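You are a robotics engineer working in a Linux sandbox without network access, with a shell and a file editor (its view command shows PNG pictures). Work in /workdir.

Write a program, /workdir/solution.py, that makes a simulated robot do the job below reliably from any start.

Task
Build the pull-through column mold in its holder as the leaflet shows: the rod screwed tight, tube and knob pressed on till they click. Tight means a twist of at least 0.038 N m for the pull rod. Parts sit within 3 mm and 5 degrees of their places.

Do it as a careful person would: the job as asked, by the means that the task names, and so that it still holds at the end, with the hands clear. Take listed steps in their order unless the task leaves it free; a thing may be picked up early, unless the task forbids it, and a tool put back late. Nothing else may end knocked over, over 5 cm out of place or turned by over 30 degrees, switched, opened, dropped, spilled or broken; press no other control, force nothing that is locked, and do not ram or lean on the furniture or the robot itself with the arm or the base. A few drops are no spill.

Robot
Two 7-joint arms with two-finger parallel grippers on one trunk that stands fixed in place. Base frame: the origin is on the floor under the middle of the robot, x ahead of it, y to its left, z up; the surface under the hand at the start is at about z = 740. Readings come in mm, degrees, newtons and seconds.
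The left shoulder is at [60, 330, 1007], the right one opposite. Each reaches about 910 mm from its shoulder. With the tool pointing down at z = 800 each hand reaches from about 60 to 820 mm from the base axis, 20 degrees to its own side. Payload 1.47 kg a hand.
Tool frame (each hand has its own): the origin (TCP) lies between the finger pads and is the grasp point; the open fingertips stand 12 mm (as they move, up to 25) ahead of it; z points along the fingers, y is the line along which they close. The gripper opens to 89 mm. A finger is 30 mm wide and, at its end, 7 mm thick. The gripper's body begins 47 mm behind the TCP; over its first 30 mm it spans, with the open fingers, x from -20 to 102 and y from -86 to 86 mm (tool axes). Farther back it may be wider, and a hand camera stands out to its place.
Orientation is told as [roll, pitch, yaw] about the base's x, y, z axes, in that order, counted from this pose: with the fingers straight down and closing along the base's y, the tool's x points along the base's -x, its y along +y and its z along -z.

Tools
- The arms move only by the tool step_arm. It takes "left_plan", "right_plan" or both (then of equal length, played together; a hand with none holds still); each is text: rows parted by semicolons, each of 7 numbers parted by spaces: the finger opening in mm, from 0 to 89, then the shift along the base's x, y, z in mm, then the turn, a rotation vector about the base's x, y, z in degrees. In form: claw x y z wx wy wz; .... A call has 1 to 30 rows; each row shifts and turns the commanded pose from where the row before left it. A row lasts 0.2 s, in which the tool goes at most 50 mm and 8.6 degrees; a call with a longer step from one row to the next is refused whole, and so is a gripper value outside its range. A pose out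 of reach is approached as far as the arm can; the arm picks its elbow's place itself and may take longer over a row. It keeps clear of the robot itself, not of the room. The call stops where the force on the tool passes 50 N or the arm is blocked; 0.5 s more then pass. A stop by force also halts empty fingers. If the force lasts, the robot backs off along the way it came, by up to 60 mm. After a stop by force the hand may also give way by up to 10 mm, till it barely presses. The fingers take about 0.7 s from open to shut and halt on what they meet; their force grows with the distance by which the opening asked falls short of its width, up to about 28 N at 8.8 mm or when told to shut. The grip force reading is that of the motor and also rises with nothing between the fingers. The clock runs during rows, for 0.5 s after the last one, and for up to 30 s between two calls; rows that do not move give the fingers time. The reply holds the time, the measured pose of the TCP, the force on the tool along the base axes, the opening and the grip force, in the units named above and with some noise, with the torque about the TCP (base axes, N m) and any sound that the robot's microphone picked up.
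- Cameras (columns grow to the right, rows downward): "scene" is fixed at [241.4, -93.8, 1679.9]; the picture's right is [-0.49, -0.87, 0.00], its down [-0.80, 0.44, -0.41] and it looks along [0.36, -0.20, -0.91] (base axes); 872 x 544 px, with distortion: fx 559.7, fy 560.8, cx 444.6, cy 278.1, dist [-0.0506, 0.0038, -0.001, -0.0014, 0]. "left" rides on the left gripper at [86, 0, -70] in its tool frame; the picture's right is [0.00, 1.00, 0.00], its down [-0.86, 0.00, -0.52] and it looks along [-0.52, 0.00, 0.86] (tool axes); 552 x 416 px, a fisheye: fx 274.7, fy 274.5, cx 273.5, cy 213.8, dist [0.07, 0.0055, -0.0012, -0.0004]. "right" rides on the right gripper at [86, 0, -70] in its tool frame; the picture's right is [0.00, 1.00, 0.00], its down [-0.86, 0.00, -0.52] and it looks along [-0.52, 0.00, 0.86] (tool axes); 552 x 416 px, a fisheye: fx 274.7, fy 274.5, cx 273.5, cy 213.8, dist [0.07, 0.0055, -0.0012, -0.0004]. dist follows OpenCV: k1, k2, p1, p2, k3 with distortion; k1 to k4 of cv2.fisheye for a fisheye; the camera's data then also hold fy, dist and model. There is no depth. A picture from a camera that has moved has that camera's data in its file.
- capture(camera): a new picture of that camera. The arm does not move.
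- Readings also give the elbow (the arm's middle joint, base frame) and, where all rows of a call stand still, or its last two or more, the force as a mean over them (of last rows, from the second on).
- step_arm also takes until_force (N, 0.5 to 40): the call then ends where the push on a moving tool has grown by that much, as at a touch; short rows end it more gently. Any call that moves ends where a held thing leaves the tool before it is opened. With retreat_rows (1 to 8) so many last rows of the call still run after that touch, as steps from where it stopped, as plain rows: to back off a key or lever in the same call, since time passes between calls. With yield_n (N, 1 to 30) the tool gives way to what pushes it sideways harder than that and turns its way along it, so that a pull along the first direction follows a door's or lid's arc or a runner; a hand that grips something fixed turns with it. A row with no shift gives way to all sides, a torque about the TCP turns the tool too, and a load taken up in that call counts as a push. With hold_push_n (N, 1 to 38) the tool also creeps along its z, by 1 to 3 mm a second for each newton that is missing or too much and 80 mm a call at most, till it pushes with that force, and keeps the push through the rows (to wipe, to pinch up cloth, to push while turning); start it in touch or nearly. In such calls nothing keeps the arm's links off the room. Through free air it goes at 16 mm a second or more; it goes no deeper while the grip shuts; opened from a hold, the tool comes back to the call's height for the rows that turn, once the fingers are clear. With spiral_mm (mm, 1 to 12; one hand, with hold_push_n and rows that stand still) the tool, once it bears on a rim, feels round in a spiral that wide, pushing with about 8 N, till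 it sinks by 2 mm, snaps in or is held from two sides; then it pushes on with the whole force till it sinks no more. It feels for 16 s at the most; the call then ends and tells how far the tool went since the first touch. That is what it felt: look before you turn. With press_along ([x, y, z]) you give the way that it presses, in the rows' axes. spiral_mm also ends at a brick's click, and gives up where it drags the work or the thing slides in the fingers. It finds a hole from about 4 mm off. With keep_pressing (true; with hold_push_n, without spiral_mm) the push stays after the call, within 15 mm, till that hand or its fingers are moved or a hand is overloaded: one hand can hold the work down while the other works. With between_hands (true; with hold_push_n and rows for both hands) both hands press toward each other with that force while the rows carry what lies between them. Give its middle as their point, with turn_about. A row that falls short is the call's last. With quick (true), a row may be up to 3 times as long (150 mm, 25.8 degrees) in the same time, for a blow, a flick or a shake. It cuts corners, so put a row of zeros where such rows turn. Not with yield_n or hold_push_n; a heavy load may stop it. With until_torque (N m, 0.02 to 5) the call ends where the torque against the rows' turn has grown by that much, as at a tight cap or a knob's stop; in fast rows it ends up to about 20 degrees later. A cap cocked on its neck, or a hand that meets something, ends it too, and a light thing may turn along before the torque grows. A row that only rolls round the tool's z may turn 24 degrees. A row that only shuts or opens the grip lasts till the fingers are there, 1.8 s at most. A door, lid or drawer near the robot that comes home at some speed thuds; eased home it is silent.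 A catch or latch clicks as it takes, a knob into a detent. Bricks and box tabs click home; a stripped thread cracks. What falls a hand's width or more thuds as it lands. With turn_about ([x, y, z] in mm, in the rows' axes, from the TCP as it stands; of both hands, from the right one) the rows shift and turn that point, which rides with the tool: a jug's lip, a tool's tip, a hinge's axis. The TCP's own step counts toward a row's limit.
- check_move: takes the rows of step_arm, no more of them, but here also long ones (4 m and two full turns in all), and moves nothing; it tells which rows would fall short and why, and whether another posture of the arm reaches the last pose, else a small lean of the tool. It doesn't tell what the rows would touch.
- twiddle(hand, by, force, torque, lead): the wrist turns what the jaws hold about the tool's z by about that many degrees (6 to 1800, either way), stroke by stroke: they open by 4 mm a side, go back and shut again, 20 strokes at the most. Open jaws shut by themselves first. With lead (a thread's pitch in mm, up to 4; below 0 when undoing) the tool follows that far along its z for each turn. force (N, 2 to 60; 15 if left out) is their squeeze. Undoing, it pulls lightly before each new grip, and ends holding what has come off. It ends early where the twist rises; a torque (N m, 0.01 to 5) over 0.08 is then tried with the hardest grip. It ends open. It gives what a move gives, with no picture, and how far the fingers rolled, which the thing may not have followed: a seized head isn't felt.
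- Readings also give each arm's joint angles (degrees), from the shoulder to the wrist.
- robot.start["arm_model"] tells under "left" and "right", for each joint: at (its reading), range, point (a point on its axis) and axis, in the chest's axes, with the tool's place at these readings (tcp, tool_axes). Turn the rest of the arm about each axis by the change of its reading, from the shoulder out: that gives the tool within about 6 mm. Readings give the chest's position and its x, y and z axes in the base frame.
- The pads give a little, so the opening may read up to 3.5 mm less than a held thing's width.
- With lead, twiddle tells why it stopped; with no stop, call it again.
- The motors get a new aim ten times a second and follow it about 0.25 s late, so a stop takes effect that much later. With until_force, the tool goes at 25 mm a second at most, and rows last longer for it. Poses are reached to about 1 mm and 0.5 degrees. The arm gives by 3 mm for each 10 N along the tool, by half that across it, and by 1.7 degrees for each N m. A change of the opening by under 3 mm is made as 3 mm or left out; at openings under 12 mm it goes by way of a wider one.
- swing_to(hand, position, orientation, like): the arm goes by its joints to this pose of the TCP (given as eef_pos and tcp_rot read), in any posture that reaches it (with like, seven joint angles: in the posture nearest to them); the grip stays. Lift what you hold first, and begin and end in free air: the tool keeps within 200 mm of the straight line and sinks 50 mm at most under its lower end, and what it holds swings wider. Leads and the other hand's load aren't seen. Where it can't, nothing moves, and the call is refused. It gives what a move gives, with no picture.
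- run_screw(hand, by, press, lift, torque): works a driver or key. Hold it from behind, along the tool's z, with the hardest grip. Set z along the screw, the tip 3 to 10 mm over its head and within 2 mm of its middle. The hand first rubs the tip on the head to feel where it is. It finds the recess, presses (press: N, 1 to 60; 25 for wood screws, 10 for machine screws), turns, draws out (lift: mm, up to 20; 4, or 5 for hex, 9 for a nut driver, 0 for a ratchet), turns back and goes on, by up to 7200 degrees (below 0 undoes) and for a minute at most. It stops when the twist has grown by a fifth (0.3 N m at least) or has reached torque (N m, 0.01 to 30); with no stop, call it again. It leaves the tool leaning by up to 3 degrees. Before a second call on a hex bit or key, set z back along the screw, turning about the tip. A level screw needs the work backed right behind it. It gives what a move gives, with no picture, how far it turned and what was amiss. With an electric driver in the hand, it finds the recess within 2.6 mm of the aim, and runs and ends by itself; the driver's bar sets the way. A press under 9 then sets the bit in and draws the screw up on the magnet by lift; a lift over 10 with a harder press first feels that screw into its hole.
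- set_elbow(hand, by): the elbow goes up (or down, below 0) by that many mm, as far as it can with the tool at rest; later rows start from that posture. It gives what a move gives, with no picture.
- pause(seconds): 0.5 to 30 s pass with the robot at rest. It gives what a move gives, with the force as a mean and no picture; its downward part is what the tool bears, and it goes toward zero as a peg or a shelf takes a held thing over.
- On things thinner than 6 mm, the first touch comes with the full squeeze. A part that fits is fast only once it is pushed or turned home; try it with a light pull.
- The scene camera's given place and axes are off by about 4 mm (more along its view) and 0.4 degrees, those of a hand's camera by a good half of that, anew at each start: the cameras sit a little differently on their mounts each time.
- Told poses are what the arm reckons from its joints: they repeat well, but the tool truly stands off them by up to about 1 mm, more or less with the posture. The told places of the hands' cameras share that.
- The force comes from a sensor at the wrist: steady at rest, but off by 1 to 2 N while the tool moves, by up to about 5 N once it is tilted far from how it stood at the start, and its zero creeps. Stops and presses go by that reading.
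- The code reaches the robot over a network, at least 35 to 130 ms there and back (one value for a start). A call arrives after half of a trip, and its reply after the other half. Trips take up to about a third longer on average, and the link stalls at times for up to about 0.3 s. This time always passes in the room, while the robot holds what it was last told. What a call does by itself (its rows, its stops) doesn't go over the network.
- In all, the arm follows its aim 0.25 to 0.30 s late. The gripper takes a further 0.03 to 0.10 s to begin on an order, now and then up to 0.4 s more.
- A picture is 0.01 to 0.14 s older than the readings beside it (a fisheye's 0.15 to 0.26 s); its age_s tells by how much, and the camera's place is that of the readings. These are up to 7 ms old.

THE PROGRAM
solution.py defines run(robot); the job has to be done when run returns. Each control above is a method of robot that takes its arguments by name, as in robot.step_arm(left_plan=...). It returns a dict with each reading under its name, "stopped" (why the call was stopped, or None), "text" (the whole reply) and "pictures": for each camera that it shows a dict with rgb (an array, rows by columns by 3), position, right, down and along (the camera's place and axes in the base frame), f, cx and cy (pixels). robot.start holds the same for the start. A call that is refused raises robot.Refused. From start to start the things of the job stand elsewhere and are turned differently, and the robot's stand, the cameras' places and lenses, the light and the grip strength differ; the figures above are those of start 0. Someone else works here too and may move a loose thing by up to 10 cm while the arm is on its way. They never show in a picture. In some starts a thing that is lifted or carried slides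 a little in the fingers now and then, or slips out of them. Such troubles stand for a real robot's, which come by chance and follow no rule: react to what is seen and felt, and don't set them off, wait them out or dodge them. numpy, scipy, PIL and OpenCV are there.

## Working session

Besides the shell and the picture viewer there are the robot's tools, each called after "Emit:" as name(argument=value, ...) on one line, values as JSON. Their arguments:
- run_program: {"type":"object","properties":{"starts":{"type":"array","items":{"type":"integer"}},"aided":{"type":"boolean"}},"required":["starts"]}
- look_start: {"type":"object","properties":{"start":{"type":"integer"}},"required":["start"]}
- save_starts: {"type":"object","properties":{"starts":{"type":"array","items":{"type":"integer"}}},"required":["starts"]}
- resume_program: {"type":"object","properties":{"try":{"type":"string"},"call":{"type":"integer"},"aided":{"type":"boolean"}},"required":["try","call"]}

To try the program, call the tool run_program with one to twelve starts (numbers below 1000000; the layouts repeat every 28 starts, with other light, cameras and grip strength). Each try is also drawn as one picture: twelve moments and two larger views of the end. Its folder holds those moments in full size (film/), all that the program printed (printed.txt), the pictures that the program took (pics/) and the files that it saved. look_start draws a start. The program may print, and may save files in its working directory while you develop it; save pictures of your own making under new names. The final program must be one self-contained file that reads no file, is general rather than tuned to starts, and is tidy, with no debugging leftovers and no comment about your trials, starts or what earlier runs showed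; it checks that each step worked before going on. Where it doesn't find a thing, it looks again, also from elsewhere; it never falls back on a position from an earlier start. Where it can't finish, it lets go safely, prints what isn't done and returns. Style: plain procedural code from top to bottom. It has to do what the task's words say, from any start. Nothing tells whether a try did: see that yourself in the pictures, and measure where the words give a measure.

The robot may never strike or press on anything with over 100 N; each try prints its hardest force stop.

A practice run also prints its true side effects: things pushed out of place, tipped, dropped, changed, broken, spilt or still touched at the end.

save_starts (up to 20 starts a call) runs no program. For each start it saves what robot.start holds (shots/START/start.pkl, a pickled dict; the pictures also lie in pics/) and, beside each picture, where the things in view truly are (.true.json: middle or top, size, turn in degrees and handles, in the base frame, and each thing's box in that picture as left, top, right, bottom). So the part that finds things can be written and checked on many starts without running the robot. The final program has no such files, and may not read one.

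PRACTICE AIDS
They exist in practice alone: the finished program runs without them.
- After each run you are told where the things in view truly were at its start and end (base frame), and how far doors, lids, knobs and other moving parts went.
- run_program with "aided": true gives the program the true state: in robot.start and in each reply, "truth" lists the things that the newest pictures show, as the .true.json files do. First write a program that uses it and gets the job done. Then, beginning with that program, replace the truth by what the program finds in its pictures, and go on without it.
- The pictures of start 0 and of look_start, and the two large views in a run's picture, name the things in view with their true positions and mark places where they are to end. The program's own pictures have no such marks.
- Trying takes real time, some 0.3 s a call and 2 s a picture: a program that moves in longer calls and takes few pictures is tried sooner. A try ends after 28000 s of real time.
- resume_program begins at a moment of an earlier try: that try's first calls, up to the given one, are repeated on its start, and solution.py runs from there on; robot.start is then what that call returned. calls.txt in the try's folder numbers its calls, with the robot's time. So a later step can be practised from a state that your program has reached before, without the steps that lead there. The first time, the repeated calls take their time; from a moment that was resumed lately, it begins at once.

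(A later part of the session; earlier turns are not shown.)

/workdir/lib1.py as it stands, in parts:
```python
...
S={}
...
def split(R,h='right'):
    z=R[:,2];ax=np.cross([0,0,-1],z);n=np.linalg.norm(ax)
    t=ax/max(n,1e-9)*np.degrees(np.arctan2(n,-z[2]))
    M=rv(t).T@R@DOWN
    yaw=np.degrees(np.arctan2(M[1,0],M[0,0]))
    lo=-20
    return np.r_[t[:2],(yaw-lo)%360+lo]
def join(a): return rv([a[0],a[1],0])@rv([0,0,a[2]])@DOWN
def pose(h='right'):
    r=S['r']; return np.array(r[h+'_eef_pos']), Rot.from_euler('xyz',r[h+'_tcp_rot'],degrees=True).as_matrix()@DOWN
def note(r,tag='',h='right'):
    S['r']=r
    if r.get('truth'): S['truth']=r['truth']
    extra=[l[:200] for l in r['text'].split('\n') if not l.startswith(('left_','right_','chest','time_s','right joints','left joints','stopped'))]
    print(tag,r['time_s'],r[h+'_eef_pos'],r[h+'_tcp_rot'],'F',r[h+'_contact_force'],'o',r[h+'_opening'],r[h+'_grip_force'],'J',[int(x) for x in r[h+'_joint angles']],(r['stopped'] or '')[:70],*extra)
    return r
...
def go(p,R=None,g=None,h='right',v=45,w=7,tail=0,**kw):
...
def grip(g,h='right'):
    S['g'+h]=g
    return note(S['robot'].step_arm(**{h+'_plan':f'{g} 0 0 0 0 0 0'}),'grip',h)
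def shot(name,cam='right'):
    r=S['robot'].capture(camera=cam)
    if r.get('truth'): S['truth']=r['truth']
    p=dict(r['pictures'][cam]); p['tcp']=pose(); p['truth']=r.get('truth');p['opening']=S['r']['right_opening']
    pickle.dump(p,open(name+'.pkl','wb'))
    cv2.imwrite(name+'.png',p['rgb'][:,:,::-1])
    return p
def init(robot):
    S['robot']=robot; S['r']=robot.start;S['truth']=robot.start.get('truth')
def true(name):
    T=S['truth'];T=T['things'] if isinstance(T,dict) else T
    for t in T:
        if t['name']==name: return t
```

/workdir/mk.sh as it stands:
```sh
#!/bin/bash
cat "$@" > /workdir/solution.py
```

```bash
cd /workdir/runs/008_start0; sed -e 's/ J \[[^]]*\]//' printed.txt | cut -c1-150 | awk 'NR>=2 && NR<=58'; python3 -c "
import cv2,numpy as np
n='cup_in screen_in rod_over rod_in rod_tw screen_hand'.split()
ims=[cv2.resize(cv2.imread(x+'.png')[90:360,130:420],None,fx=1.8,fy=1.8,interpolation=cv2.INTER_CUBIC) for x in n]
ims=[np.clip((i/255.)**.7*255,0,255).astype(np.uint8) for i in ims]
cv2.imwrite('/workdir/w/a.png',np.vstack([np.hstack(ims[k:k+3]) for k in range(0,6,3)]))
"
```

```text
swing 5.1 [479.8, -330.1, 1049.5] [0.1, 0.0, -179.9] F [0.2, -0.1, 0.0] o 88.8 0.1 
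x0.4 5.9 [479.8, -330.3, 1049.7] [0.1, 0.0, 179.9] F [0.2, -0.1, 0.1] o 88.8 0.1 
x0.4 6.6 [480.9, -330.1, 1049.5] [0.1, 0.0, 179.9] F [0.0, 0.2, -0.1] o 88.8 0.0 
x0.5 7.4 [480.6, -330.3, 1049.6] [0.1, 0.0, 179.9] F [0.2, 0.1, -0.1] o 88.8 0.0 
x0.5 8.2 [482.0, -329.9, 1049.7] [0.1, 0.0, 179.9] F [0.1, 0.1, -0.1] o 88.8 0.1 
x0.7 8.9 [481.9, -329.9, 1049.9] [0.1, 0.0, 179.9] F [0.1, 0.0, -0.1] o 88.8 0.0 
x0.7 9.7 [482.9, -330.3, 1049.7] [0.1, 0.0, 179.9] F [-0.1, 0.3, 0.1] o 88.8 0.0 
x1 10.4 [484.0, -330.2, 1049.7] [0.1, 0.0, 179.9] F [0.0, 0.1, -0.1] o 88.8 0.1 
x-0.4 11.2 [483.9, -330.3, 1049.8] [0.1, 0.0, 179.9] F [0.0, 0.3, 0.1] o 88.8 0.0 
x-0.4 12.0 [483.3, -329.4, 1049.6] [0.1, 0.0, 179.9] F [-0.2, 0.1, 0.1] o 88.8 0.0 
x-0.7 12.7 [482.9, -330.5, 1049.7] [0.1, 0.0, 179.9] F [-0.2, -0.2, 0.1] o 88.8 0.0 
y0.4 13.5 [482.9, -330.3, 1049.7] [0.1, 0.0, 179.9] F [-0.2, -0.2, 0.1] o 88.8 0.1 
y0.4 14.3 [482.6, -328.8, 1049.7] [0.1, 0.0, 179.9] F [0.0, 0.1, 0.0] o 88.8 0.1 
y0.5 15.0 [482.6, -329.0, 1049.7] [0.1, 0.0, 179.9] F [0.0, 0.0, 0.0] o 88.8 0.0 
y0.5 15.8 [482.8, -327.8, 1049.5] [0.1, 0.0, 179.9] F [-0.1, 0.1, 0.0] o 88.8 0.1 
y0.7 16.6 [482.8, -327.9, 1049.6] [0.1, 0.0, 179.9] F [-0.2, 0.1, 0.2] o 88.8 0.0 
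y-0.4 17.3 [482.8, -327.9, 1049.6] [0.1, 0.0, 179.9] F [-0.1, 0.1, 0.0] o 88.8 0.0 
y-0.4 18.1 [482.8, -327.9, 1049.6] [0.1, 0.0, 179.9] F [-0.1, 0.1, 0.1] o 88.8 0.0 
y-0.7 18.8 [482.4, -329.0, 1049.7] [0.1, 0.0, 179.9] F [0.1, 0.1, 0.3] o 88.8 0.2 
zxy0.2 19.8 [482.4, -328.9, 1049.9] [0.1, 0.0, 179.9] F [-0.1, 0.1, 0.0] o 88.8 0.0 
zxy0.2 20.8 [482.6, -328.8, 1050.2] [0.1, 0.1, 179.9] F [-0.1, 0.0, 0.1] o 88.8 0.1 
zxy-0.2 21.7 [482.7, -328.8, 1049.9] [0.1, 0.0, 179.9] F [0.0, -0.3, -0.2] o 88.8 0.0 
CUP
go 23.3 [463.7, -238.3, 849.9] [-0.2, 0.1, 159.9] F [0.0, 0.1, 0.0] o 72.2 0.1 
go 24.6 [462.5, -239.1, 775.6] [0.3, -0.1, 160.0] F [0.1, 0.1, 0.2] o 72.2 0.0 
grip 25.8 [462.7, -238.7, 776.8] [0.2, 0.0, 160.0] F [-1.0, -0.2, 3.5] o 50.0 5.6 
go 26.9 [463.1, -238.7, 848.9] [-0.1, -0.2, 160.1] F [0.0, -0.2, -0.3] o 50.0 5.0 
go 28.6 [639.1, -280.6, 849.4] [0.0, -0.2, -179.8] F [-0.2, 0.1, -0.7] o 50.0 5.2 
go 29.5 [639.1, -279.5, 800.2] [0.2, 0.2, -180.0] F [0.2, -0.3, -0.4] o 50.0 5.4 
go 30.3 [638.5, -279.1, 800.4] [0.2, 0.2, -179.9] F [0.0, 0.1, -0.5] o 50.0 5.4 
go 31.1 [637.9, -279.3, 800.4] [0.2, 0.3, -180.0] F [0.2, 0.2, -0.5] o 50.0 4.9 
go 31.8 [638.7, -279.2, 799.9] [0.0, -0.2, -179.5] F [-0.1, -0.3, -0.4] o 50.0 5.1 
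go 32.6 [638.5, -279.3, 799.5] [0.0, -0.2, -179.5] F [0.0, -0.1, -0.5] o 50.0 5.4 
go 34.0 [638.7, -279.2, 795.4] [0.0, -0.2, -179.5] F [0.0, 0.0, -0.3] o 50.0 4.8 stopped in row 4 (right hand): the force on the tool changed by as mu
grip 35.0 [638.7, -279.2, 795.4] [0.0, -0.2, -179.5] F [0.1, -0.2, 0.2] o 65.5 0.1 
go 36.1 [637.7, -279.8, 860.3] [-0.2, 0.4, -179.5] F [0.3, 0.2, 0.2] o 65.5 0.1 
SCREEN
go 37.9 [739.8, -300.2, 859.6] [-0.1, -0.2, -141.7] F [-0.4, 0.3, 0.4] o 29.6 0.1 
go 39.5 [739.3, -301.6, 775.1] [0.0, -0.2, -141.8] F [0.2, -0.1, 0.4] o 29.6 0.0 
grip 40.7 [738.8, -301.4, 774.6] [0.0, -0.2, -141.8] F [-0.2, 0.0, 0.1] o 14.4 28.3 
go 41.6 [739.2, -300.8, 850.6] [0.1, 0.3, -141.8] F [-0.1, -0.3, -0.2] o 14.4 27.8 
go 43.5 [638.3, -279.6, 850.0] [-0.3, -0.2, -179.6] F [-0.1, 0.1, -0.3] o 14.4 27.8 
go 44.4 [638.4, -279.0, 814.5] [0.3, -0.1, -179.5] F [0.1, -0.1, -0.2] o 14.4 27.9 
go 45.1 [639.6, -279.2, 815.8] [0.3, 0.0, -179.5] F [0.4, -0.1, 0.0] o 14.4 28.2 
go 45.9 [638.0, -279.8, 814.3] [0.3, -0.1, -179.5] F [0.1, 0.2, 0.0] o 14.4 27.9 
go 46.8 [638.7, -278.9, 815.7] [0.3, 0.0, -179.5] F [-0.1, 0.2, 0.1] o 14.4 27.3 
go 47.6 [638.7, -278.7, 814.7] [0.3, -0.1, -179.5] F [-0.2, 0.0, 0.0] o 14.4 28.2 
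go 48.3 [638.1, -279.8, 814.5] [0.3, -0.1, -179.5] F [-0.2, 0.1, 0.1] o 14.4 27.8 
go 49.1 [638.7, -278.7, 815.8] [0.3, 0.0, -179.5] F [0.0, 0.1, 0.0] o 14.4 28.1 
go 52.2 [639.0, -279.0, 793.3] [0.3, -0.1, -179.5] F [-0.1, 0.0, 0.1] o 14.4 27.8 stopped in row 13 (right hand): the force on the tool changed by as 
grip 53.4 [639.0, -279.1, 793.6] [-0.1, 0.2, -179.5] F [0.1, 0.0, 0.1] o 21.5 0.1 
go 55.1 [639.0, -280.4, 859.0] [-0.1, 0.0, -180.0] F [-0.3, 0.2, 0.1] o 21.5 0.0 
go 56.5 [638.2, -279.7, 960.2] [0.3, 0.0, -179.5] F [-0.1, 0.0, 0.3] o 21.5 0.2 
ROD
go 57.9 [714.7, -410.7, 959.6] [-0.2, 0.0, -180.0] F [0.1, 0.5, 0.5] o 24.4 0.1 
go 60.0 [715.4, -412.0, 898.2] [0.0, 0.1, 179.9] F [0.0, -0.1, 0.4] o 24.4 0.1 
grip 61.0 [715.4, -412.0, 898.0] [0.0, 0.1, 179.9] F [-0.1, -0.3, 0.3] o 7.8 27.6 
```

View /workdir/w/a.png

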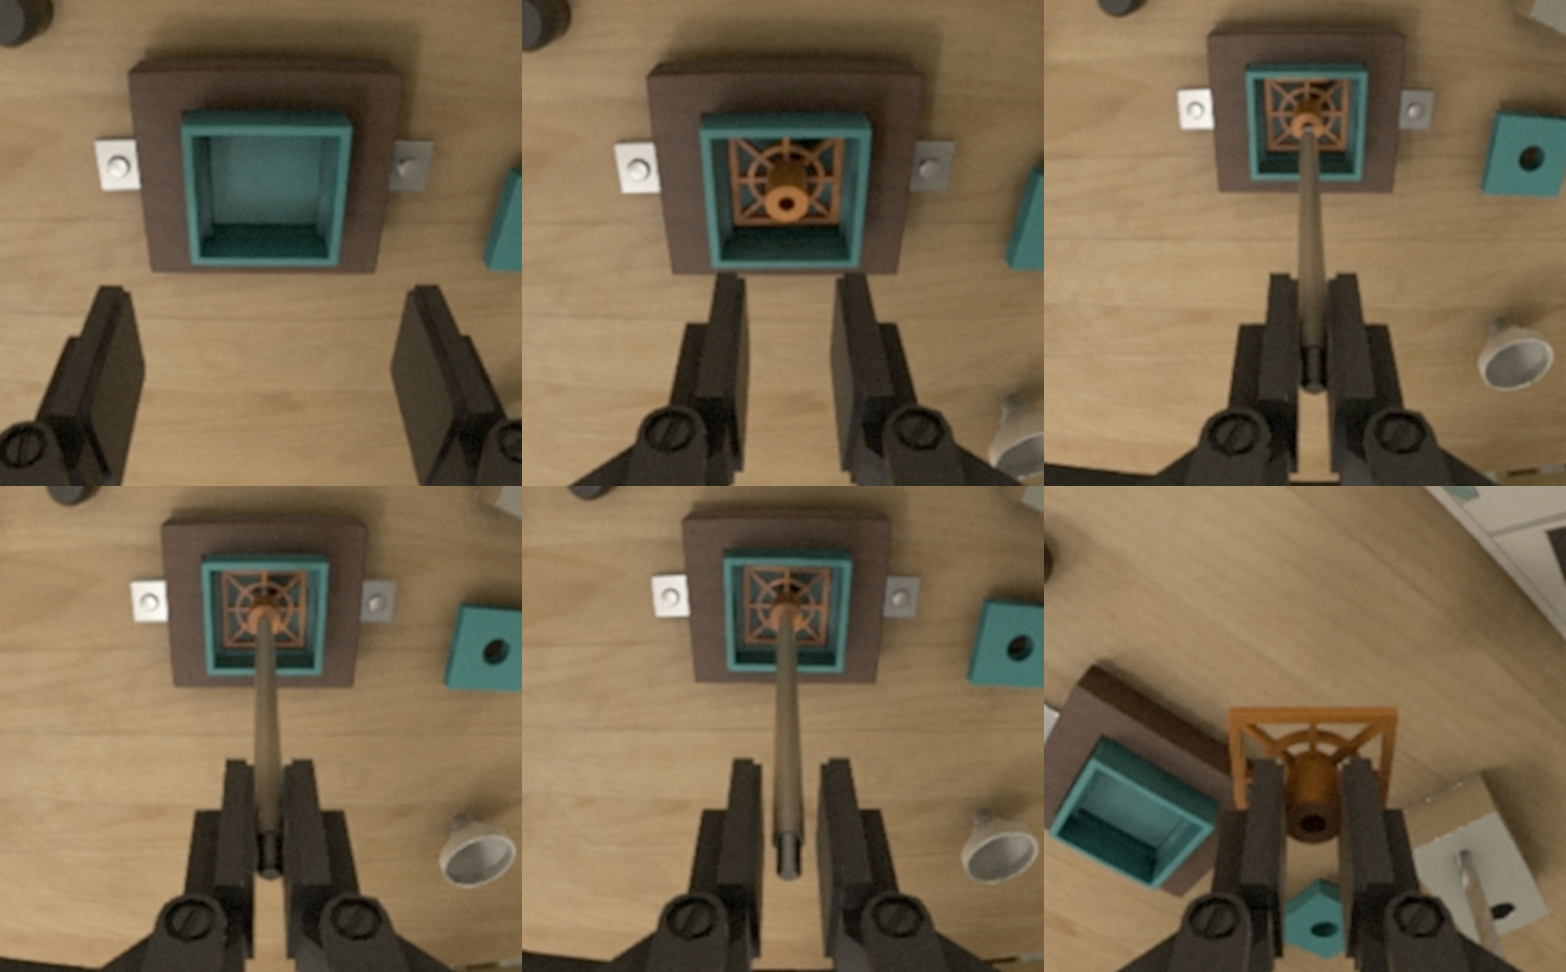

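```bash
cd /workdir
cat > e6.py <<'E'
def run(robot):
    init(robot);S['gright']=14
    for k in range(3):
        r=note(robot.twiddle(hand='right',by=1800,lead=0.8,torque=0.05),'tw');print(r['right_moment'],r['stopped']);shot(f'rod_tw{k}')
        if r['fingers rolled']<1790: break
    print(r['text'])
E
./mk.sh lib1.py e6.py
```

```text
(no output)
```

Emit:
resume_program(try="runs/008_start0", call=74, aided=true)

```text
start 0: the program ran to its end; ended at 187 s after 2 calls; force stops 0; side effects: none; picture: runs/009_start0/film.png
truly, at the start (base frame, mm): foot cup middle [464.0, -240.0, 752.0], turned 70.0 degrees; pattern screen middle [739.0, -302.0, 750.0], turned 38.0 degrees; guide lid middle [616.0, -412.0, 748.0], turned 88.0 degrees; pouring cone middle [472.0, -429.0, 762.0], turned 146.0 degrees; pull rod middle [715.0, -413.0, 821.0], turned 72.0 degrees; square tube middle [669.0, -52.0, 765.0], turned -28.0 degrees; pull knob middle [706.0, -186.0, 751.0], turned 46.0 degrees; dripper middle [533.0, 60.0, 752.0], turned 90.0 degrees; bottle cap middle [593.0, 30.0, 755.0], turned 90.0 degrees; dripper middle [533.0, 120.0, 752.0], turned 90.0 degrees; bottle cap middle [658.0, 30.0, 755.0], turned 90.0 degrees; dripper middle [533.0, 180.0, 752.0], turned 90.0 degrees; bottle cap middle [723.0, 30.0, 755.0], turned 90.0 degrees; parts block middle [705.0, -443.0, 755.0], turned -108.0 degrees
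truly, at the end (base frame, mm): foot cup middle [638.0, -280.0, 762.0], turned 90.0 degrees; pattern screen middle [637.0, -281.0, 765.0], turned 0.0 degrees; guide lid middle [616.0, -412.0, 748.0], turned 88.0 degrees; pouring cone middle [472.0, -429.0, 762.0], turned 146.0 degrees; pull rod middle [637.0, -281.0, 843.0], turned -85.0 degrees; square tube middle [669.0, -52.0, 765.0], turned -28.0 degrees; pull knob middle [706.0, -186.0, 751.0], turned 46.0 degrees; parts block middle [705.0, -443.0, 755.0], turned -108.0 degrees; column mold leaflet middle [916.0, -283.0, 873.0], turned -92.0 degrees; bottle cap middle [658.0, 30.0, 755.0], turned 90.0 degrees; bottle cap middle [593.0, 30.0, 755.0], turned 90.0 degrees; bottle cap middle [723.0, 30.0, 755.0], turned 90.0 degrees; dripper middle [533.0, 180.0, 752.0], turned 90.0 degrees; dripper middle [533.0, 120.0, 752.0], turned 90.0 degrees; dripper middle [533.0, 60.0, 752.0], turned 90.0 degrees; rosemary scent bottle middle [548.0, 395.0, 788.0], turned -87.0 degrees
tw 187.0 [638.4, -281.3, 921.7] [0.3, 0.2, 19.7] F [-0.2, 0.2, -0.4] o 14.1 0.0 J [23, 25, -22, 93, 10, 64, 158]  fingers rolled: 1240.0 strokes: 8
[-0.03, -0.03, 0.0] None
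time_s: 187.0
left_eef_pos: [419.8, 200.4, 1099.7]
left_tcp_rot: [0.0, 0.0, 0.0]
left_contact_force: [-0.1, 0.3, -0.1]
left_mean force: [-0.07, 0.26, 0.09]
left_moment: [-0.05, -0.01, 0.01]
left_opening: 88.8
left_grip_force: 0.0
left_joint angles: [15.1, -18.2, 3.9, 113.6, 1.2, 84.6, -161.4]
left_elbow: [18.9, 336.9, 1302.0]
right_eef_pos: [638.4, -281.3, 921.7]
right_tcp_rot: [0.3, 0.2, 19.7]
right_contact_force: [-0.2, 0.2, -0.4]
right_mean force: [0.0, 0.22, -0.34]
right_moment: [-0.03, -0.03, 0.0]
right_opening: 14.1
right_grip_force: 0.0
right_joint angles: [23.0, 25.0, -22.2, 93.2, 10.5, 64.1, 158.3]
right_elbow: [222.0, -283.1, 1252.1]
chest position: [-0.1, 0.2, 1006.9]
chest axes: [[1.0, 0.0, 0.0], [0.0, 1.0, 0.0], [0.0, 0.0, 1.0]]
fingers rolled: 1240.0
strokes: 8
```

```bash
cd /workdir; cat > e6.py <<'E'
def run(robot):
    init(robot);S['gright']=14
    for k in range(3):
        r=note(robot.twiddle(hand='right',by=720,lead=1.0,torque=0.05),'tw');print(r['right_moment'],r['stopped'],{k:v for k,v in r.items() if not k.startswith(('left','right','chest','text','truth','pict'))})
        if r['stopped']: break
    print(r['text'][-400:])
    p,R=pose();a=split(R)
    go(p,join(a+[0,0,0]),g=14);grip(0)
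    for k in range(12):
        note(robot.step_arm(right_plan='0 0 0 0 0 0 -1.5;0 0 0 0 0 0 0;0 0 0 0 0 0 0'),'turn');print(S['r']['right_moment'])
        if abs(S['r']['right_moment'][2])>.07: break
    shot('x');print(true('pull rod'))
E
./mk.sh lib1.py e6.py; cat runs/009_start0/calls.txt | tail -4
```

```text
73 118.5 s twiddle
74 118.5 s capture
75 187.0 s twiddle
76 187.1 s capture
```

Emit:
resume_program(try="runs/009_start0", call=76, aided=true)

```text
start 0: the program ran to its end; ended at 222 s after 7 calls; force stops 0; side effects: cm rod is still touched; picture: runs/010_start0/film.png
truly, at the start (base frame, mm): foot cup middle [464.0, -240.0, 752.0], turned 70.0 degrees; pattern screen middle [739.0, -302.0, 750.0], turned 38.0 degrees; guide lid middle [616.0, -412.0, 748.0], turned 88.0 degrees; pouring cone middle [472.0, -429.0, 762.0], turned 146.0 degrees; pull rod middle [715.0, -413.0, 821.0], turned 72.0 degrees; square tube middle [669.0, -52.0, 765.0], turned -28.0 degrees; pull knob middle [706.0, -186.0, 751.0], turned 46.0 degrees; dripper middle [533.0, 60.0, 752.0], turned 90.0 degrees; bottle cap middle [593.0, 30.0, 755.0], turned 90.0 degrees; dripper middle [533.0, 120.0, 752.0], turned 90.0 degrees; bottle cap middle [658.0, 30.0, 755.0], turned 90.0 degrees; dripper middle [533.0, 180.0, 752.0], turned 90.0 degrees; bottle cap middle [723.0, 30.0, 755.0], turned 90.0 degrees; parts block middle [705.0, -443.0, 755.0], turned -108.0 degrees
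truly, at the end (base frame, mm): foot cup middle [638.0, -280.0, 762.0], turned 89.0 degrees; pattern screen middle [638.0, -280.0, 765.0], turned -2.0 degrees; guide lid middle [616.0, -412.0, 748.0], turned 88.0 degrees; pouring cone middle [472.0, -429.0, 762.0], turned 146.0 degrees; pull rod middle [638.0, -281.0, 843.0], turned 69.0 degrees; square tube middle [669.0, -52.0, 765.0], turned -28.0 degrees; pull knob middle [706.0, -186.0, 751.0], turned 46.0 degrees; parts block middle [705.0, -443.0, 755.0], turned -108.0 degrees; column mold leaflet middle [916.0, -283.0, 873.0], turned -92.0 degrees; bottle cap middle [658.0, 30.0, 755.0], turned 90.0 degrees; bottle cap middle [593.0, 30.0, 755.0], turned 90.0 degrees; bottle cap middle [723.0, 30.0, 755.0], turned 90.0 degrees; dripper middle [533.0, 180.0, 752.0], turned 90.0 degrees; dripper middle [533.0, 120.0, 752.0], turned 90.0 degrees; dripper middle [533.0, 60.0, 752.0], turned 90.0 degrees; rosemary scent bottle middle [548.0, 395.0, 788.0], turned -87.0 degrees
tw 217.2 [638.0, -281.2, 920.4] [-0.2, -0.5, 173.2] F [-0.3, -0.1, 0.0] o 14.1 0.1 J [4, 23, 0, 93, 0, 63, 11] the twist at the wrist rose to the torque asked for fingers rolled: 184.0 strokes: 4
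[0.01, -0.05, 0.0] the twist at the wrist rose to the torque asked for {'stopped': 'the twist at the wrist rose to the torque asked for', 'time_s': 217.2, 'fingers rolled': 184.0, 'strokes': 4}
t_mean force: [-0.4, -0.03, -0.07]
right_moment: [0.01, -0.05, 0.0]
right_opening: 14.1
right_grip_force: 0.1
right_joint angles: [4.3, 23.7, 0.5, 93.3, 0.1, 63.5, 11.6]
right_elbow: [225.1, -317.1, 1254.1]
chest position: [-0.1, 0.2, 1006.9]
chest axes: [[1.0, 0.0, 0.0], [0.0, 1.0, 0.0], [0.0, 0.0, 1.0]]
fingers rolled: 184.0
strokes: 4
stopped: the twist at the wrist rose to the torque asked for
go 217.9 [638.0, -281.1, 920.4] [-0.2, -0.5, 173.2] F [-0.3, 0.0, -0.1] o 14.1 0.1 J [4, 23, 0, 93, 0, 63, 11] 
grip 218.9 [638.0, -281.1, 920.4] [-0.2, -0.5, 173.1] F [-0.3, 0.1, -0.2] o 8.1 28.0 J [4, 23, 0, 93, 0, 63, 11] 
turn 220.1 [638.0, -281.1, 920.4] [-0.2, -0.4, 171.7] F [0.0, -0.2, -0.2] o 8.1 27.8 J [4, 23, 0, 93, 0, 63, 13] 
[0.0, -0.08, 0.01]
turn 221.2 [638.0, -281.0, 920.4] [-0.3, -0.5, 170.4] F [0.0, 0.3, -0.2] o 8.1 27.9 J [4, 23, 0, 93, 0, 63, 14] 
[0.06, -0.03, 0.02]
turn 222.4 [638.1, -280.8, 920.4] [-0.4, -0.5, 169.1] F [0.1, 0.5, -0.3] o 8.1 27.9 J [4, 23, 0, 93, 0, 63, 15] 
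[0.03, -0.03, 0.08]
{'name': 'pull rod', 'centre': [638.0, -281.0, 843.0], 'size': [8.0, 8.0, 155.0], 'yaw': 69.0, 'tilt': 1, 'foot_top_z': [765.0, 920.0]}
```

```bash
cd /workdir && ls && cat lib1.py && cat e5.py
```

```text
cam.py
e1.py
e2.py
e3.py
e4.py
e5.py
e6.py
fit0.py
g1.py
g2.py
g3.py
g4.py
g5.py
g6.py
g7.py
g8.py
lib0.py
lib1.py
mk.sh
pics
runs
shots
solution.py
start0
w
import numpy as np, cv2, pickle, time
from scipy.spatial.transform import Rotation as Rot
DOWN=np.diag([-1.,1,-1])
S={}
def rv(v): return Rot.from_rotvec(v,degrees=True).as_matrix()
def ori(yaw,tilt=0,toward=None):
    a=np.radians(yaw+180 if toward is None else toward)
    return rv(tilt*np.array([np.sin(a),-np.cos(a),0]))@rv([0,0,yaw])@DOWN
def split(R,h='right'):
    z=R[:,2];ax=np.cross([0,0,-1],z);n=np.linalg.norm(ax)
    t=ax/max(n,1e-9)*np.degrees(np.arctan2(n,-z[2]))
    M=rv(t).T@R@DOWN
    yaw=np.degrees(np.arctan2(M[1,0],M[0,0]))
    lo=-20
    return np.r_[t[:2],(yaw-lo)%360+lo]
def join(a): return rv([a[0],a[1],0])@rv([0,0,a[2]])@DOWN
def pose(h='right'):
    r=S['r']; return np.array(r[h+'_eef_pos']), Rot.from_euler('xyz',r[h+'_tcp_rot'],degrees=True).as_matrix()@DOWN
def note(r,tag='',h='right'):
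    S['r']=r
    if r.get('truth'): S['truth']=r['truth']
    extra=[l[:200] for l in r['text'].split('\n') if not l.startswith(('left_','right_','chest','time_s','right joints','left joints','stopped'))]
    print(tag,r['time_s'],r[h+'_eef_pos'],r[h+'_tcp_rot'],'F',r[h+'_contact_force'],'o',r[h+'_opening'],r[h+'_grip_force'],'J',[int(x) for x in r[h+'_joint angles']],(r['stopped'] or '')[:70],*extra)
    return r
def rows(p,R,g,h='right',v=45,w=7,tail=0):
    p0,R0=pose(h)
    d=np.array(p,float)-p0;a0=split(R0,h);a1=split(R,h)
    n=int(max(1,np.ceil(np.linalg.norm(d)/v),np.ceil(np.linalg.norm(a1-a0)/w)))
    Rs=[join(a0+(a1-a0)*k/n) for k in range(n+1)]
    return [' '.join(f'{x:.3f}' for x in [g,*(d/n),*Rot.from_matrix(B@A.T).as_rotvec(degrees=True)]) for A,B in zip(Rs,Rs[1:])]+[f'{g} 0 0 0 0 0 0']*tail
def go(p,R=None,g=None,h='right',v=45,w=7,tail=0,**kw):
    if R is None: R=pose(h)[1]
    if g is None: g=S.get('g'+h,89)
    S['g'+h]=g
    rs=rows(p,R,g,h,v,w,tail)
    while rs:
        r=note(S['robot'].step_arm(**{h+'_plan':';'.join(rs[:30])},**kw),'go',h)
        rs=rs[30:]
        if r['stopped']: break
    return r
def grip(g,h='right'):
    S['g'+h]=g
    return note(S['robot'].step_arm(**{h+'_plan':f'{g} 0 0 0 0 0 0'}),'grip',h)
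def shot(name,cam='right'):
    r=S['robot'].capture(camera=cam)
    if r.get('truth'): S['truth']=r['truth']
    p=dict(r['pictures'][cam]); p['tcp']=pose(); p['truth']=r.get('truth');p['opening']=S['r']['right_opening']
    pickle.dump(p,open(name+'.pkl','wb'))
    cv2.imwrite(name+'.png',p['rgb'][:,:,::-1])
    return p
def init(robot):
    S['robot']=robot; S['r']=robot.start;S['truth']=robot.start.get('truth')
def true(name):
    T=S['truth'];T=T['things'] if isinstance(T,dict) else T
    for t in T:
        if t['name']==name: return t
def tip(g): return -30+np.sqrt(55**2-((g-18)/2)**2)
def exact(p,R,off=0,n=6):
    p=np.array(p,float);goal=p+R[:,2]*off
    for k in range(n):
        q,Q=pose();e=goal-(q+Q[:,2]*off);a=Rot.from_matrix(R@Q.T).as_rotvec(degrees=True)
        if np.linalg.norm(e[:2])<.25 and np.linalg.norm(a)<.45: break
        if np.linalg.norm(a)<.45: go(q+e,Q)
        else: go(p,R)
def run(robot):
    init(robot)
    go([420,200,1100],ori(0),h='left')
    note(robot.swing_to(hand='right',position=[480,-330,1050],orientation=[0,0,180],like=[0,0,0,100,0,90,0]),'swing')
    for d in [.4,.4,.5,.5,.7,.7,1,-.4,-.4,-.7]: note(robot.step_arm(right_plan=f'89 {d} 0 0 0 0 0'),f'x{d}')
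    for d in [.4,.4,.5,.5,.7,-.4,-.4,-.7]: note(robot.step_arm(right_plan=f'89 0 {d} 0 0 0 0'),f'y{d}')
    for d in [.2,.2,-.2]: note(robot.step_arm(right_plan=f'89 0 0 5 0 0 0;89 {d} {d} -5 0 0 0'),f'zxy{d}')
    H=[638.55,-279.45];RH=ori(180.3)
    print('CUP')
    c=[463.35,-238.8];R=ori(159.9)
    go(c+[850],R,g=72);go(c+[775.3],R,v=20);grip(48)
    go(c+[850],R);shot('cup_hand');go(H+[850],RH);go(H+[800],RH);exact(H+[800],RH,30)
    go(H+[780],RH,v=2,until_force=4);grip(66);go(H+[860],RH);shot('cup_in')
    print('SCREEN')
    c=[739.25,-300.85];R=ori(218.4)
    go(c+[860],R,g=30);go(c+[775],R,v=20);grip(0)
    go(c+[850],R);shot('screen_hand');go(H+[850],RH);go(H+[815],RH);exact(H+[815],RH,30)
    go(H+[780],RH,v=2,until_force=4);grip(22);go(H+[860],RH);shot('screen_in');go(H+[960],RH)
    print('ROD')
    c=[715,-411.6];R=ori(180)
    go(c+[960],R,g=25);go(c+[897],R,v=20);grip(0)
    go(c+[960],R);shot('rod_hand');go(H+[960],RH);go(H+[935],RH);exact(H+[935],RH,153);shot('rod_over')
    go(H+[910],RH,v=1.5,until_force=3);shot('rod_in')
    r=note(robot.twiddle(hand='right',by=720,lead=0.8,torque=0.05),'tw');print(r['text']);print(r.keys());shot('rod_tw')
```

```bash
cd /workdir && cat fit0.py && cat cam.py && ls runs && cat e6.py
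```

```text
import numpy as np, cv2, pickle
from scipy.spatial.transform import Rotation as Rot
from scipy.optimize import least_squares
def frame(t=(0,0,0),rv=(0,0,0)):
    T=np.eye(4);T[:3,:3]=Rot.from_rotvec(rv,degrees=True).as_matrix();T[:3,3]=t;return T
def apply(T,P): return P@T[:3,:3].T+T[:3,3]
def unit(v): return v/np.maximum(np.linalg.norm(v,axis=-1,keepdims=True),1e-9)
def loft(rings,div=None):
    n=48
    a=np.arange(n)*2*np.pi/n;u=np.c_[np.cos(a),np.sin(a)];sq=u/np.abs(u).max(1)[:,None]
    V=np.array([np.c_[u*r[1] if len(r)==2 else sq*r[1:],np.full(n,r[0])] for r in rings],float)
    W=np.roll(V,-1,1)
    N=unit(np.cross(W[1:]-V[:-1],V[1:]-W[:-1]))
    P,D,A,B=[],[],[],[]
    for i in range(1,len(V)-1):
        P.append((V[i]+W[i])/2);D.append(unit(W[i]-V[i]));A.append(N[i-1]);B.append(N[i])
    for i in range(len(V)-1):
        k=div[i] if div else int(abs(rings[i+1][0]-rings[i][0])//3)
        for f in (np.arange(k)+.5)/max(k,1):
            P.append(V[i]+f*(V[i+1]-V[i]));D.append(unit(V[i+1]-V[i]));A.append(N[i]);B.append(np.roll(N[i],1,0))
    P,D,A,B=[np.concatenate(x) for x in (P,D,A,B)]
    tri=np.concatenate([np.stack([V[:-1],W[:-1],W[1:]],2).reshape(-1,3,3),np.stack([V[:-1],W[1:],V[1:]],2).reshape(-1,3,3)])
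    return dict(P=P,D=D,A=A,B=B,tri=tri,div=[int(abs(rings[i+1][0]-rings[i][0])//3) for i in range(len(V)-1)])
def mkview(p):
    T=np.eye(4);T[:3,:3]=Rot.from_matrix(np.array([p['right'],p['down'],p['along']]).T).as_matrix();T[:3,3]=p['position']
    v=dict(p);v['T']=T;v['img']=cv2.GaussianBlur(p['rgb'].astype(np.float32),(0,0),.7);return v
def load(f): return mkview(pickle.load(open(f,'rb')))
def cal(v,c):
    w=dict(v);w['T']=v['T']@frame(c[:3],c[3:6]);return w
def project(v,X):
    Y=(X-v['T'][:3,3])@v['T'][:3,:3];k=v['dist']
    r=np.hypot(Y[...,0],Y[...,1]);th=np.arctan2(r,Y[...,2]);t2=th*th
    s=th*(1+t2*(k[0]+t2*(k[1]+t2*(k[2]+t2*k[3]))))/np.maximum(r,1e-9)
    return np.stack([v['cx']+v['f']*s*Y[...,0],v['cy']+v['fy']*s*Y[...,1]],-1)
def hidden(eye,P,tri):
    d=P-eye;e1=tri[:,1]-tri[:,0];e2=tri[:,2]-tri[:,0];s=eye-tri[:,0]
    n=np.cross(e1,e2);det=-d@n.T;det[np.abs(det)<1e-9]=1e-9
    a=d@np.cross(e2,s).T/det;b=d@np.cross(s,e1).T/det;t=(s*n).sum(1)/det
    return ((a>=0)&(b>=0)&(a+b<=1)&(t>0)&(t<1-.6/np.linalg.norm(d,axis=1)[:,None])).any(1)
def visible(v,sh,T,others=()):
    eye=apply(np.linalg.inv(T),v['T'][:3,3]);d=unit(eye-sh['P'])
    a=(d*sh['A']).sum(1);b=(d*sh['B']).sum(1)
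    crease=(sh['A']*sh['B']).sum(1)<.85
    i=np.flatnonzero(((a>0)!=(b>0))|(crease&(np.minimum(a,b)>0.12)))
    tri=np.concatenate([sh['tri']]+[apply(np.linalg.inv(T)@To,o['tri']) for o,To in others])
    return i[~hidden(eye,sh['P'][i],tri)]
def sample(img,uv):
    uv=uv.astype(np.float32);sh=uv.shape[:-1];uv=uv.reshape(sh[0],-1,2)
    return cv2.remap(img,uv[...,0],uv[...,1],cv2.INTER_CUBIC,borderMode=cv2.BORDER_REPLICATE).reshape(*sh,-1)
def match(v,sh,T,reach,others=()):
    i=visible(v,sh,T,others)
    uv=project(v,apply(T,sh['P'][i]));t=unit(project(v,apply(T,sh['P'][i]+.1*sh['D'][i]))-uv);n=t[:,::-1]*[-1,1]
    ok=(uv[:,0]>5)&(uv[:,0]<546)&(uv[:,1]>5)&(uv[:,1]<385)
    i,uv,t,n=i[ok],uv[ok],t[ok],n[ok]
    if not len(i): return i,uv,n,np.zeros(0)
    s=np.arange(-reach-1.5,reach+1.51,.5)
    prof=sample(v['img'],uv[:,None,None]+s[None,:,None,None]*n[:,None,None]+np.array([-1.5,0,1.5])[None,None,:,None]*t[:,None,None]).mean(2)
    g=np.linalg.norm(prof[:,2:]-prof[:,:-2],axis=2);s=s[1:-1]
    peak=(g[:,1:-1]>=g[:,2:])&(g[:,1:-1]>g[:,:-2])
    sc=np.where(peak,np.sqrt(g[:,1:-1])*np.exp(-.5*(s[1:-1]/(.7*reach))**2),0)
    k=sc.argmax(1)+1;r=np.arange(len(k))
    a,b,c=g[r,k-1],g[r,k],g[r,k+1]
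    off=s[k]+.25*(a-c)/np.minimum(a-2*b+c,-1e-6)
    w=np.clip((b-1.5)/8,0,1)*(sc.max(1)>0)
    return i,uv+np.clip(off,-reach-1,reach+1)[:,None]*n,n,w
def align(scene,x0,sigma,reaches=(8,5,3,2,1.5,1.5)):
    x=np.array(x0,float);x0=x.copy()
    for reach in reaches:
        M=[match(*it[:3],reach,*it[3:]) for it in scene(x)]
        def res(x):
            return np.concatenate([((project(it[0],apply(it[2],it[1]['P'][i]))-q)*n).sum(1) for it,(i,q,n,w) in zip(scene(x),M)])
        w=np.concatenate([m[3] for m in M])
        for _ in range(3):
            e=res(x);J=np.array([(res(x+d)-e)/1e-3 for d in np.eye(len(x))*1e-3]).T
            ww=w/(1+(e/(.25*reach))**2)
            H=J.T@(J*ww[:,None])+np.diag(1/np.square(sigma))
            x=x-np.linalg.solve(H,J.T@(ww*e)+(x-x0)/np.square(sigma))
    e=res(x)
    return x,np.mean(w*(np.abs(e)<.8)),np.sqrt(np.diag(np.linalg.inv(H)))*np.median(np.abs(e[w>.3]))*1.5
def draw(it,z=4,half=None):
    v,sh,T=it[:3]
    i=visible(v,sh,T,*it[3:]);uv=project(v,apply(T,sh['P'][i]))
    c=(uv.min(0)+uv.max(0))/2;half=half or 65;z=260/half
    M=np.array([[z,0,260-z*c[0]],[0,z,260-z*c[1]]])
    im=cv2.warpAffine(np.clip((v['rgb']/255.)**.6*255,0,255).astype(np.uint8),M,(520,520),flags=cv2.INTER_CUBIC)[:,:,::-1].copy()
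    for u in uv: cv2.circle(im,tuple(np.round((z*(u-c)+260)*16).astype(int)),16,(0,0,255),-1,cv2.LINE_AA,4)
    return im
def sheet(ims,f='/workdir/w/a.png',n=3):
    ims=list(ims)
    while len(ims)%n: ims.append(ims[0]*0)
    cv2.imwrite(f,np.vstack([np.hstack(ims[k:k+n]) for k in range(0,len(ims),n)]))
import numpy as np, cv2, pickle
def axes(p): return np.array([p['right'],p['down'],p['along']],float)
def project(p,X):
    X=np.asarray(X,float); Y=(X-p['position'])@axes(p).T
    k=p['dist']
    if p['model']=='fisheye':
        r=np.hypot(Y[...,0],Y[...,1]); th=np.arctan2(r,Y[...,2]); t2=th*th
        s=th*(1+t2*(k[0]+t2*(k[1]+t2*(k[2]+t2*k[3]))))/np.maximum(r,1e-9)
        return np.stack([p['cx']+p['f']*s*Y[...,0],p['cy']+p['fy']*s*Y[...,1]],-1)
    x=Y[...,0]/Y[...,2];y=Y[...,1]/Y[...,2];r2=x*x+y*y
    d=1+k[0]*r2+k[1]*r2*r2+k[4]*r2**3
    return np.stack([p['cx']+p['f']*(x*d+2*k[2]*x*y+k[3]*(r2+2*x*x)),p['cy']+p['fy']*(y*d+k[2]*(r2+2*y*y)+2*k[3]*x*y)],-1)
def ray(p,uv):
    uv=np.asarray(uv,float);k=p['dist']
    x=(uv[...,0]-p['cx'])/p['f'];y=(uv[...,1]-p['cy'])/p['fy'];rd=np.hypot(x,y);th=rd.copy()
    for _ in range(10):
        t2=th*th; th=rd/(1+t2*(k[0]+t2*(k[1]+t2*(k[2]+t2*k[3]))))
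    s=np.sin(th)/np.maximum(rd,1e-9)
    return np.stack([x*s,y*s,np.cos(th)],-1)@axes(p)
def view(p,c,right,down,half,res=0.2):
    """perspective-correct resampling on a plane through c"""
    u=np.arange(-half[0],half[0],res);v=np.arange(-half[1],half[1],res)
    U,V=np.meshgrid(u,v)
    X=np.array(c,float)+U[...,None]*np.array(right,float)+V[...,None]*np.array(down,float)
    uv=project(p,X).astype(np.float32)
    return cv2.remap(p['rgb'],uv[...,0],uv[...,1],cv2.INTER_CUBIC)
def load(f): return pickle.load(open(f,'rb'))
003_start24
004_start0
005_start0
006_start0
007_start0
008_start0
009_start0
010_start0
def run(robot):
    init(robot);S['gright']=14
    for k in range(3):
        r=note(robot.twiddle(hand='right',by=720,lead=1.0,torque=0.05),'tw');print(r['right_moment'],r['stopped'],{k:v for k,v in r.items() if not k.startswith(('left','right','chest','text','truth','pict'))})
        if r['stopped']: break
    print(r['text'][-400:])
    p,R=pose();a=split(R)
    go(p,join(a+[0,0,0]),g=14);grip(0)
    for k in range(12):
        note(robot.step_arm(right_plan='0 0 0 0 0 0 -1.5;0 0 0 0 0 0 0;0 0 0 0 0 0 0'),'turn');print(S['r']['right_moment'])
        if abs(S['r']['right_moment'][2])>.07: break
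    shot('x');print(true('pull rod'))
```

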